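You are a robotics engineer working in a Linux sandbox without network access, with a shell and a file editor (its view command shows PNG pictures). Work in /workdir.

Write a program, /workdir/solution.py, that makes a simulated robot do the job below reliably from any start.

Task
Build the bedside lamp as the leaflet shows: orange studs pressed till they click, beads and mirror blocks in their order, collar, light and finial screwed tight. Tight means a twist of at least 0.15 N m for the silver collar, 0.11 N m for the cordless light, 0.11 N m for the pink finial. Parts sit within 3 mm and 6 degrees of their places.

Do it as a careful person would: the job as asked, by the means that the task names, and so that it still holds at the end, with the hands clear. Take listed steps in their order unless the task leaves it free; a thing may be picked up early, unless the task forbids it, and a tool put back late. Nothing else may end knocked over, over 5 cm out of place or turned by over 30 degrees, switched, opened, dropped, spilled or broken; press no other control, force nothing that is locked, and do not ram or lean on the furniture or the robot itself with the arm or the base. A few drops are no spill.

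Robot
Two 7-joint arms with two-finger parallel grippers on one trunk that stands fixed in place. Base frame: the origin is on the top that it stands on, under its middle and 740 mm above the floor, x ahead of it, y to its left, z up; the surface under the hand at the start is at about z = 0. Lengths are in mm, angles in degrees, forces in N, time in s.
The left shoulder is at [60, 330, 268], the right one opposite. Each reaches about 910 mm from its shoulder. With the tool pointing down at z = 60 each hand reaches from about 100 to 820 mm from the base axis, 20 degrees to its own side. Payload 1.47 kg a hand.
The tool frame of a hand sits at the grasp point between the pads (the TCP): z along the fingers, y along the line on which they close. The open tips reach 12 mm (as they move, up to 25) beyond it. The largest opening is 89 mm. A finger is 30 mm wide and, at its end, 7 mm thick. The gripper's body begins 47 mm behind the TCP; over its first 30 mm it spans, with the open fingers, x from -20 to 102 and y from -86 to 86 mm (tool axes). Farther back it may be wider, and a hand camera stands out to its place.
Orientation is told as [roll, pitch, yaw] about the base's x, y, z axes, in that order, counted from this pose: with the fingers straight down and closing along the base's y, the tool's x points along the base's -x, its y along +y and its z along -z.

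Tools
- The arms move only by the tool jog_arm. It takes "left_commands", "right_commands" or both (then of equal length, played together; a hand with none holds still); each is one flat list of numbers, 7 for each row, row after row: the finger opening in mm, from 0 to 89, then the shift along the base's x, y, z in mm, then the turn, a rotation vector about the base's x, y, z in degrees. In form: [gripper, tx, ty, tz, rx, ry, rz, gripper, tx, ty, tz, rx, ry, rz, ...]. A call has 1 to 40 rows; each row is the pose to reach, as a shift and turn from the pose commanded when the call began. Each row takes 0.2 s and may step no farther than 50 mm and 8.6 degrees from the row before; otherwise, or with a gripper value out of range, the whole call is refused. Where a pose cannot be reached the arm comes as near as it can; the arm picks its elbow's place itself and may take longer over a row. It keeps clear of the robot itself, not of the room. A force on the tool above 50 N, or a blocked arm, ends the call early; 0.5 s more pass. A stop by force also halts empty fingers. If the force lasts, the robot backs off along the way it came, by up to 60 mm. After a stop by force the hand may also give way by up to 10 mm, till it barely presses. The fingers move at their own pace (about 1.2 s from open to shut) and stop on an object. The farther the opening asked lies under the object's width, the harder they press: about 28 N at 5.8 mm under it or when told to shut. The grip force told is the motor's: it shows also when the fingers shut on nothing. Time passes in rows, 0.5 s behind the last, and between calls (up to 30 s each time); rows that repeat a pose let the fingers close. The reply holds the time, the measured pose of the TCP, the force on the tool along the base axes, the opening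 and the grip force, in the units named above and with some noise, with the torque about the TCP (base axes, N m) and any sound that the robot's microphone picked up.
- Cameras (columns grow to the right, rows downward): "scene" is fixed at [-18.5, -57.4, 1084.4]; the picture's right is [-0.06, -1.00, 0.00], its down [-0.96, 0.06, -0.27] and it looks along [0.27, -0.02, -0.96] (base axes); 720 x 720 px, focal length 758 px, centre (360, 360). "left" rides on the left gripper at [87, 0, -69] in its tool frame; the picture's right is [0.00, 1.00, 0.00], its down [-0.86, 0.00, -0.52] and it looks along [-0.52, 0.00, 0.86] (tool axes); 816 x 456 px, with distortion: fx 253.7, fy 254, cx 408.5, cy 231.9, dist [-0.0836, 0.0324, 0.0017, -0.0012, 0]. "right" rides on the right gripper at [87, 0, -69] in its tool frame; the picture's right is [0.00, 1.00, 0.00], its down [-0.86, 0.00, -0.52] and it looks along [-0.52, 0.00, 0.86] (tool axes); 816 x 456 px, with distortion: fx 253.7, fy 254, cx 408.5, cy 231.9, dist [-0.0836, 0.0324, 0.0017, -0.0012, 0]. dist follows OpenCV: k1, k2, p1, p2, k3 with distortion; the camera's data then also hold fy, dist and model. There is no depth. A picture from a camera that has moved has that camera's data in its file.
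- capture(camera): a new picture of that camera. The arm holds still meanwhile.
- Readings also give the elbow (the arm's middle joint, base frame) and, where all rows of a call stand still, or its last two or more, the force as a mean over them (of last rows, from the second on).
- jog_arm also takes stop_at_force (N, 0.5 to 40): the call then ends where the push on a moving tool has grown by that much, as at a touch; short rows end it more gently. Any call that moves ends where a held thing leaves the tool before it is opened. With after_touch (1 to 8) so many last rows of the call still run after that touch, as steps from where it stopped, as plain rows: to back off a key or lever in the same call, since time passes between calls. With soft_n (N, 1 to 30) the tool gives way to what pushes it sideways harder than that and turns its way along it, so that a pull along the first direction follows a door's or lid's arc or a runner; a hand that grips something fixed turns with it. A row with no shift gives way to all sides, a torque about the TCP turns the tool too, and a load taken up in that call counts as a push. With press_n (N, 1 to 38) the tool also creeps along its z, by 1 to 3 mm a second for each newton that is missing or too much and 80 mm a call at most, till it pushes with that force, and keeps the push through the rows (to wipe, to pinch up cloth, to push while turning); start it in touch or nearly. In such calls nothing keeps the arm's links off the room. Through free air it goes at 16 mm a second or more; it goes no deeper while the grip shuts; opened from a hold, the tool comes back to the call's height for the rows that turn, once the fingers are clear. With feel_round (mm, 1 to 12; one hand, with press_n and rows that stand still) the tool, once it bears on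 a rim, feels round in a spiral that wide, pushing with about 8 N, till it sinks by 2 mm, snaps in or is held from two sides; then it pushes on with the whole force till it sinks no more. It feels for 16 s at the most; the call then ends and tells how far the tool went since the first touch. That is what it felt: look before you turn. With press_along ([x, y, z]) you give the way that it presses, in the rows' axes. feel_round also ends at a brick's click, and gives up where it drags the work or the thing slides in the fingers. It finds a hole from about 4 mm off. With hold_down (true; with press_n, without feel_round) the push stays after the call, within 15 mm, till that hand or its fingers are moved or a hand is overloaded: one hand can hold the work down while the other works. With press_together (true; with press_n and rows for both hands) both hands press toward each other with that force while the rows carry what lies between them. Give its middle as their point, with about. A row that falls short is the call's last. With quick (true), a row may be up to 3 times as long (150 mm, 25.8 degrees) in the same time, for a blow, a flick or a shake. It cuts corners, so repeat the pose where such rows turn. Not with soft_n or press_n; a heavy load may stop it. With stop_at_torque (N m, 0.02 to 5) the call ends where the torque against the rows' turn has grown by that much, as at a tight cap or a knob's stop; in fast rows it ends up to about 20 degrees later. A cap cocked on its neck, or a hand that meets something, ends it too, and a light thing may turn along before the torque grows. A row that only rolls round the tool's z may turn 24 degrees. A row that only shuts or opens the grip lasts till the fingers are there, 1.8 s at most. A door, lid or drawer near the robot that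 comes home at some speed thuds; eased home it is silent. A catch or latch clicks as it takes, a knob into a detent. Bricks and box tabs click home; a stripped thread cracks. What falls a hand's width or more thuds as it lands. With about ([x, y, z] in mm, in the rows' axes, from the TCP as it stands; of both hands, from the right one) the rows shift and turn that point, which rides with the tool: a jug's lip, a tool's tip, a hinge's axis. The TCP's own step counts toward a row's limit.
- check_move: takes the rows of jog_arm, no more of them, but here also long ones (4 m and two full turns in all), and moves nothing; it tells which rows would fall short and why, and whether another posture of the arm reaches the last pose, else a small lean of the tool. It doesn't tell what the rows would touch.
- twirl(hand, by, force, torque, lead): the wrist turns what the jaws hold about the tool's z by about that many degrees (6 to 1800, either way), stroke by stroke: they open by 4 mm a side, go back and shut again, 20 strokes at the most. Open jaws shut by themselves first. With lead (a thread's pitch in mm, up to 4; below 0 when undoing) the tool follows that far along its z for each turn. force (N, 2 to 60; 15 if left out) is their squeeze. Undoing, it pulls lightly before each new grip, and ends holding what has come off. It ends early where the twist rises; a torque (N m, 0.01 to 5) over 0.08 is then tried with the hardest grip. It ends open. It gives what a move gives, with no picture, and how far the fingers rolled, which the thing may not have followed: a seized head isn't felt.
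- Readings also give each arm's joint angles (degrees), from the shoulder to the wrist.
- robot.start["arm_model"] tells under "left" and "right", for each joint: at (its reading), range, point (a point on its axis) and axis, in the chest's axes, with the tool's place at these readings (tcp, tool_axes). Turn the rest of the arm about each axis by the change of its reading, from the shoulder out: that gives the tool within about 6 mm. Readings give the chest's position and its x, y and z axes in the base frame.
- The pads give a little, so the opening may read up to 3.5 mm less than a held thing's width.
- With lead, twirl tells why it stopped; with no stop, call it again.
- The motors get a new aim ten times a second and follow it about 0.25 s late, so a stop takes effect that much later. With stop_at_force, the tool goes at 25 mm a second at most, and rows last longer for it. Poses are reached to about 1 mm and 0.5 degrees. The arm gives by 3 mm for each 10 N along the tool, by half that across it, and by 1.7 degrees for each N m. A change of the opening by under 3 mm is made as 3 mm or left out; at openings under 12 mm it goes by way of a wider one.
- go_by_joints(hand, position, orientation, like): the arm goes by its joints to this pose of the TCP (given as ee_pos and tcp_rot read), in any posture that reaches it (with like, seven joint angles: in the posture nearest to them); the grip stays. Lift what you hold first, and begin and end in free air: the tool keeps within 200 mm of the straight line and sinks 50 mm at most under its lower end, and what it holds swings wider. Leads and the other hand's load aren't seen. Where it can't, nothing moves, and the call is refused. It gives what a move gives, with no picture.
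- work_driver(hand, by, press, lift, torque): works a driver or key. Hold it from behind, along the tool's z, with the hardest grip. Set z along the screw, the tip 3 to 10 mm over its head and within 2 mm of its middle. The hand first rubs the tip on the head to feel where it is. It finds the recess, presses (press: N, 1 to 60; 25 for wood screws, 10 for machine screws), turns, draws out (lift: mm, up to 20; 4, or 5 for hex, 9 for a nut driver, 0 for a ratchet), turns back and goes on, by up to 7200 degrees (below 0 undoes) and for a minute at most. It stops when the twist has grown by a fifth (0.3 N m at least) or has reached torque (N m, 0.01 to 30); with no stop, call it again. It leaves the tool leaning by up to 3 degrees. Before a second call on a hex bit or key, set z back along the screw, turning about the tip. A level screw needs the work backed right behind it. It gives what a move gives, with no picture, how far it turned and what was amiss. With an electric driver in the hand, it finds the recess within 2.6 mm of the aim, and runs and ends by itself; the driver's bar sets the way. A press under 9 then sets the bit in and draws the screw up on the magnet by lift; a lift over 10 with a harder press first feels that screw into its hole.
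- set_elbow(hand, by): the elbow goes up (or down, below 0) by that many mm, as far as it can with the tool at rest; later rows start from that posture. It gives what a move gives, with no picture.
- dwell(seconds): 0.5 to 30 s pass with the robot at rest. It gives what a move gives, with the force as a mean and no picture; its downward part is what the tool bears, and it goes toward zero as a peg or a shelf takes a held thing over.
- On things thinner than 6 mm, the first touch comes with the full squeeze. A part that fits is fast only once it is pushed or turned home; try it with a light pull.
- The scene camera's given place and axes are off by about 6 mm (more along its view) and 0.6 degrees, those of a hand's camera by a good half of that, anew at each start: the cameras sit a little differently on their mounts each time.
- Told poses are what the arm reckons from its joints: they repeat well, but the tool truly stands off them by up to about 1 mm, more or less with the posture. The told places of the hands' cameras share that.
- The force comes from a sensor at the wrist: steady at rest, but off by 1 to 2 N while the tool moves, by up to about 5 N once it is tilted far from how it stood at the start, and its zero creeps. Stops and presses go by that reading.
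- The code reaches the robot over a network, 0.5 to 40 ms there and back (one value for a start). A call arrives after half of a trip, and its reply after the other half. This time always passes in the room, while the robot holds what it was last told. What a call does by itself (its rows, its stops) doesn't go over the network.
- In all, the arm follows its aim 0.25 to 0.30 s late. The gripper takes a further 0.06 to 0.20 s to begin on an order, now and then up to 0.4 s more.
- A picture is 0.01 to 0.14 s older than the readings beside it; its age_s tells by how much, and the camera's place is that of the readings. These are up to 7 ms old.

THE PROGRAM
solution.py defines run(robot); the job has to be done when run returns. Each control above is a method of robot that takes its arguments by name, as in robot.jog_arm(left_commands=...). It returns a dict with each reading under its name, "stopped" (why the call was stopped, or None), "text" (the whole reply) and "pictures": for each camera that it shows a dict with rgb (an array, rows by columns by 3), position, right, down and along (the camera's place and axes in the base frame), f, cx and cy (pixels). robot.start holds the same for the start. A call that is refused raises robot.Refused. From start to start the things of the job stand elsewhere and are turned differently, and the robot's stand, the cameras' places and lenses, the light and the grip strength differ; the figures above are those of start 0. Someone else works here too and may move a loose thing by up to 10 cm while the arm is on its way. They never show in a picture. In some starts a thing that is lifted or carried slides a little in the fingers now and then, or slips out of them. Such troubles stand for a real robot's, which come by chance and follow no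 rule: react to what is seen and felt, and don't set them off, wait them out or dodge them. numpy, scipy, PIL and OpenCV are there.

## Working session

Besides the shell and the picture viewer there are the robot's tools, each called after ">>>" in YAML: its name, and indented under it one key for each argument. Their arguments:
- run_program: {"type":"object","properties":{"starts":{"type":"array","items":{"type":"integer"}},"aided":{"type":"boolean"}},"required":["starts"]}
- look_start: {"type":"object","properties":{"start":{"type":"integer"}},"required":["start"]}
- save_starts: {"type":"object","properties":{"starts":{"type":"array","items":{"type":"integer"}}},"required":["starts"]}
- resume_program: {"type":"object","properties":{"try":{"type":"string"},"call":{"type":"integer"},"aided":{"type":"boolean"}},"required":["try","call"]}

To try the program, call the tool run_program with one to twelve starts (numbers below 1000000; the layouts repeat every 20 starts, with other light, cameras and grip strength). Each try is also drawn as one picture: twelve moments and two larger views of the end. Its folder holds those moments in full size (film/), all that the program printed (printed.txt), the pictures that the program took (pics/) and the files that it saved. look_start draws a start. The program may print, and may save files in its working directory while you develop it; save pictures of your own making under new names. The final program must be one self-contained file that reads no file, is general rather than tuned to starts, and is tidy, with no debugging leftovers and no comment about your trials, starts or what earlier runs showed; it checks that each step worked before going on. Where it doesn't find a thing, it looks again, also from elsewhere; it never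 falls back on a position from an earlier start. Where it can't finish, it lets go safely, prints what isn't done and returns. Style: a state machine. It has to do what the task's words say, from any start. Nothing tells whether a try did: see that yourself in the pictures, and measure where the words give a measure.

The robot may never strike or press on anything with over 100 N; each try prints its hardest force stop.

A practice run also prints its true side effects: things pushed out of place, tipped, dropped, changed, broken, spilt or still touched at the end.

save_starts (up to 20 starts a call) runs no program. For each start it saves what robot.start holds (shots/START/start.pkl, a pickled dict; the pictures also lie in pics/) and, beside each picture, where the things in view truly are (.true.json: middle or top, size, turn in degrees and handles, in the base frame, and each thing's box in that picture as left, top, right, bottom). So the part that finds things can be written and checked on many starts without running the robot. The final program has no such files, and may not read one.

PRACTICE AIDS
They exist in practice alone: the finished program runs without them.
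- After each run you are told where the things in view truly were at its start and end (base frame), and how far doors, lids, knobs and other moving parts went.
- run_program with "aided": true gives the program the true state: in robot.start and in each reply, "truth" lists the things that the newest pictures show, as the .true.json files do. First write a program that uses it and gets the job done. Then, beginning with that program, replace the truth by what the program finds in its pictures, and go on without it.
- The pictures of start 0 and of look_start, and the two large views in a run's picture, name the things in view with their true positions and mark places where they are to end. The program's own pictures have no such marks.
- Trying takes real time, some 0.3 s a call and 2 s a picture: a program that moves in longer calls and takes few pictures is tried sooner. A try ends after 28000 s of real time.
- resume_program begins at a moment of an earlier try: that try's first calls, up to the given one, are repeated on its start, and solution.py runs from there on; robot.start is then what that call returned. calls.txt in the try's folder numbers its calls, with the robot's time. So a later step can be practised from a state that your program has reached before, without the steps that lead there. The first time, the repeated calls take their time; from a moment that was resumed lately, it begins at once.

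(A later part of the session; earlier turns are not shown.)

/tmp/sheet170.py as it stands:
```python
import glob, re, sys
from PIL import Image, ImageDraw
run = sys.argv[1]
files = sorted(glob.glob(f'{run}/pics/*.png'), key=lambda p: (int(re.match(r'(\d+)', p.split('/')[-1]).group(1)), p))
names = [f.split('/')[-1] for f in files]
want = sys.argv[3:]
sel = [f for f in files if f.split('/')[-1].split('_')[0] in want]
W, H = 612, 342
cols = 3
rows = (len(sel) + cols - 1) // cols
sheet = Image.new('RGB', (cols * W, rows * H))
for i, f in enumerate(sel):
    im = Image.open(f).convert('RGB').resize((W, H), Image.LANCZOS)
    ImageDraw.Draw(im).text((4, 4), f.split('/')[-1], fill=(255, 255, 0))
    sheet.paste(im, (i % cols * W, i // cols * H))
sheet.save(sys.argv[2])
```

View /workdir/runs/035_start195/film.png

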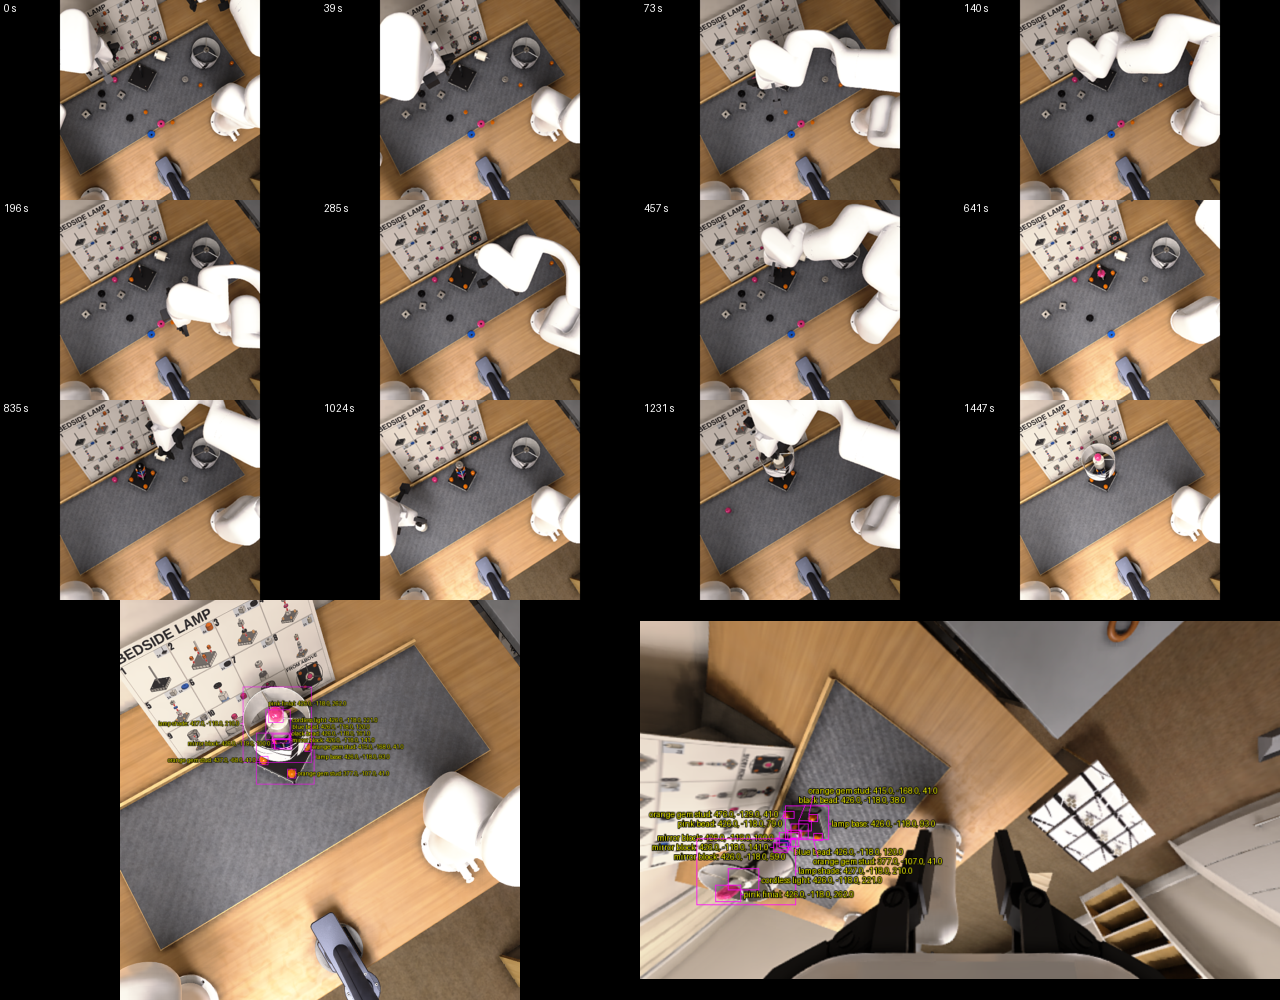

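```bash
cd /workdir && python /tmp/sheet170.py runs/035_start194 /tmp/s194.png 720 724 733 739 753 775 811 814 822 850 879 882 886 897 966
```

```text
(no output)
```

View /tmp/s194.png

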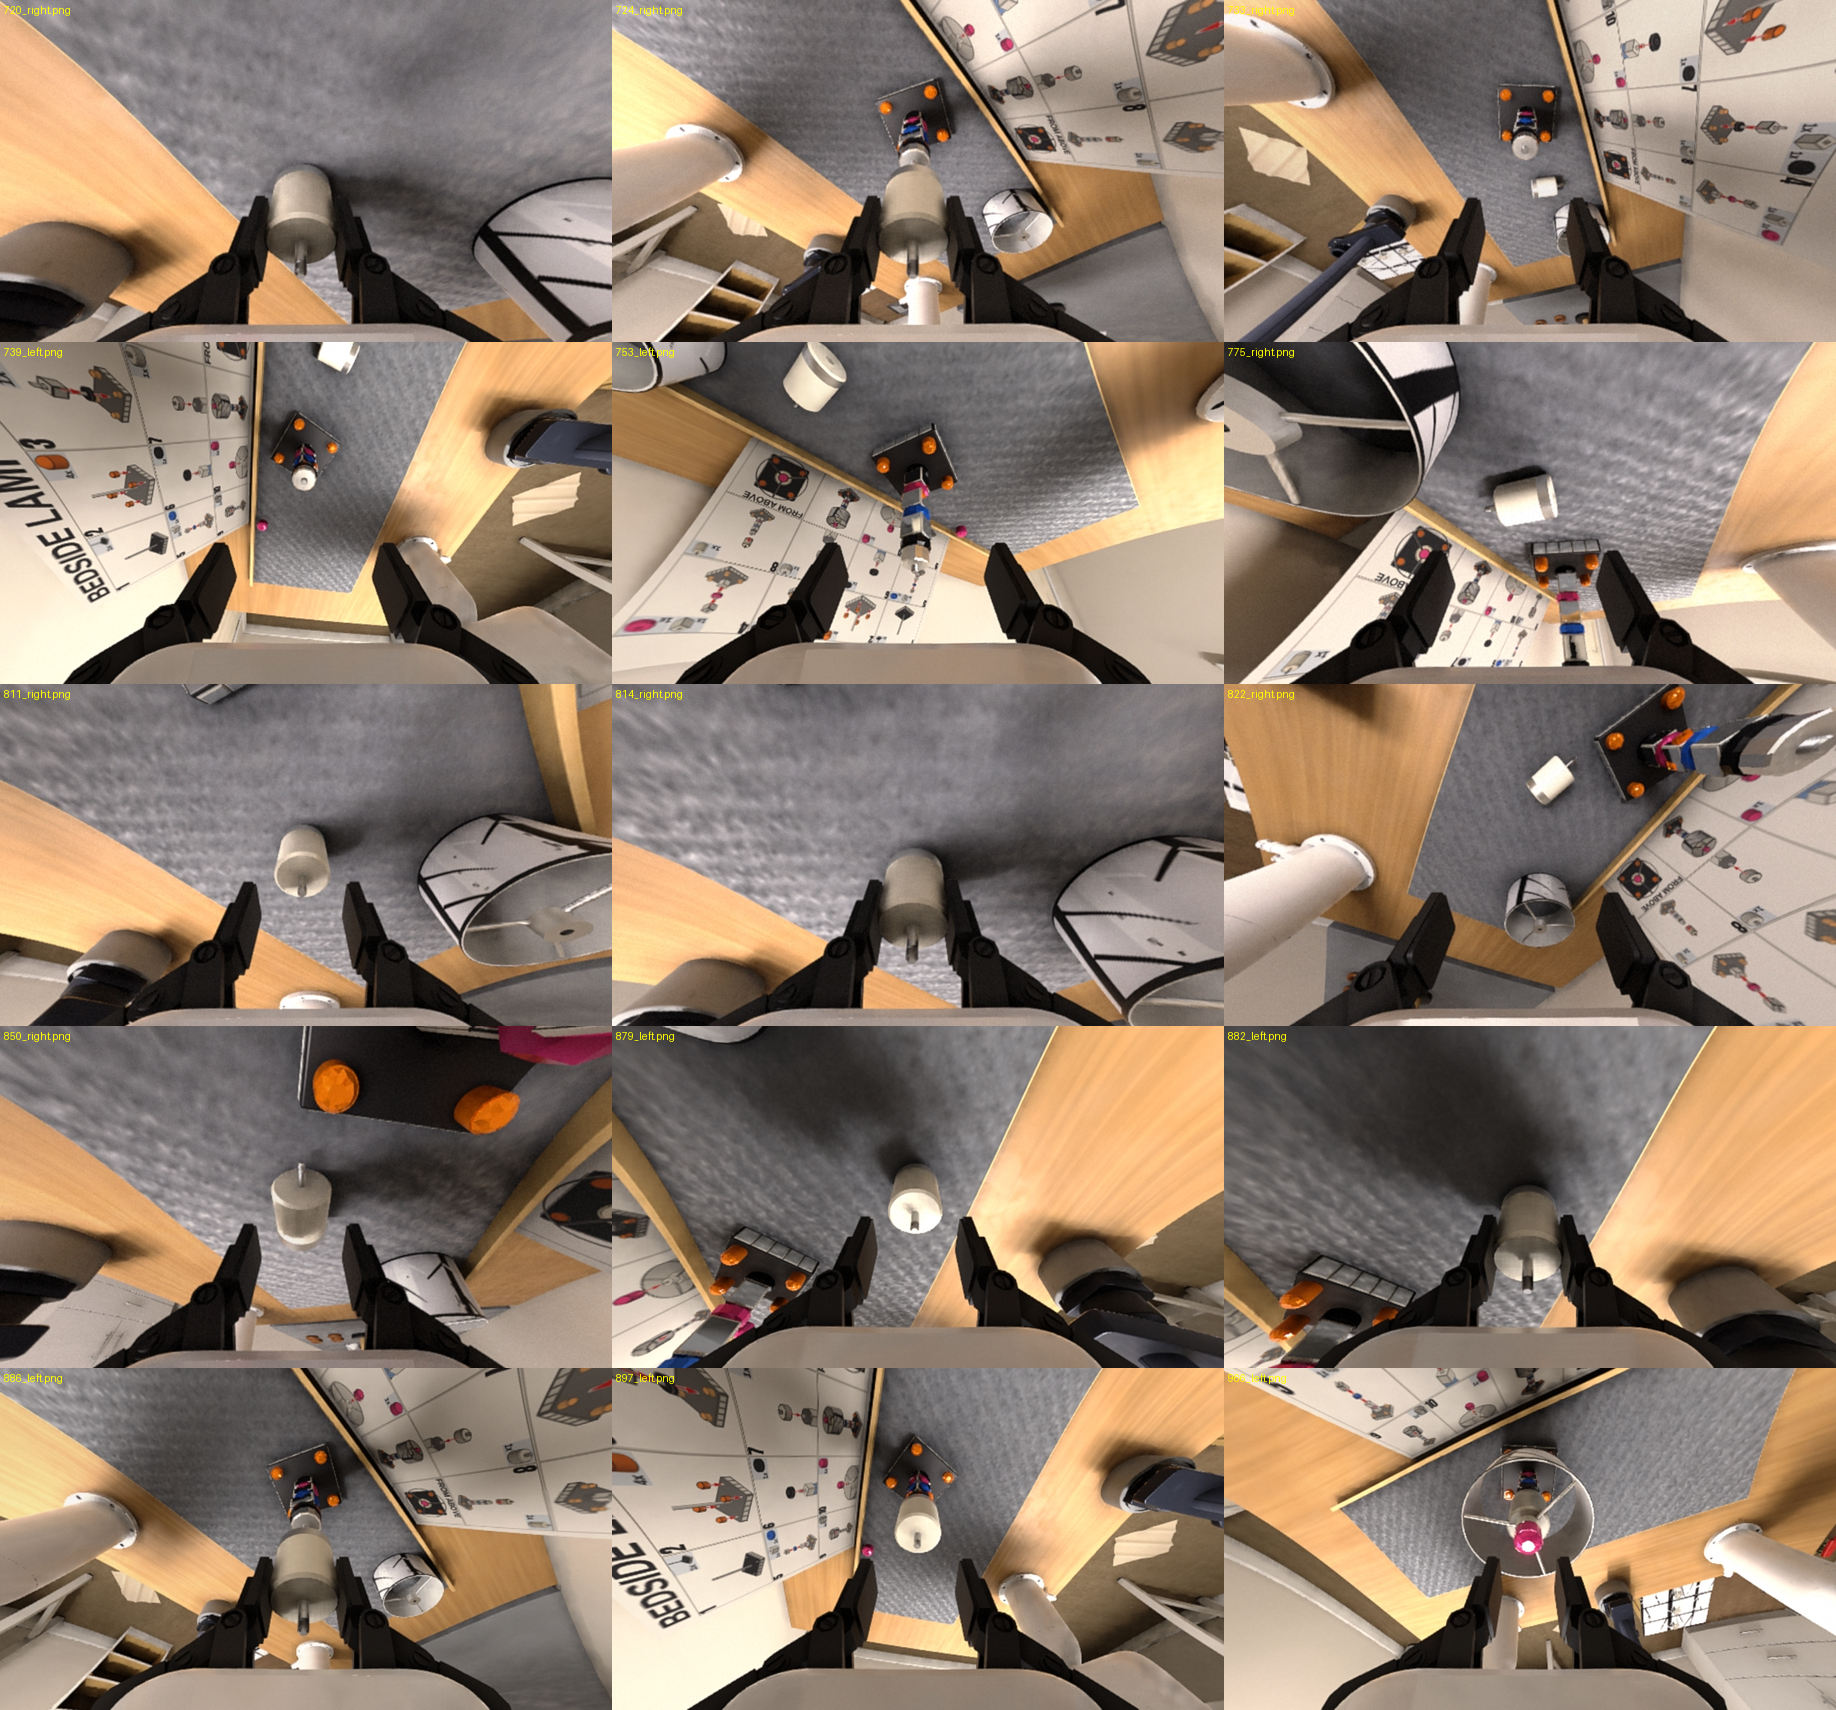

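```bash
cd /workdir && cmp solution.py runs/035_start199/solution.py && echo "identical to the tested file" && grep -n "^import\|^from" solution.py && echo "file access / leftovers:" && grep -nE "open\(|pickle|truth|DEV|audit|imwrite|\.save\(|np\.load|TODO|trial|start [0-9]" solution.py; echo "(end)"; grep -c "print(" solution.py
```

```text
identical to the tested file
6:from collections import Counter
7:from contextlib import suppress
8:from copy import copy
9:from dataclasses import dataclass, field
10:from itertools import chain, islice, product
12:import cv2
13:import numpy as np
14:from scipy.spatial.transform import Rotation
file access / leftovers:
(end)
3
```

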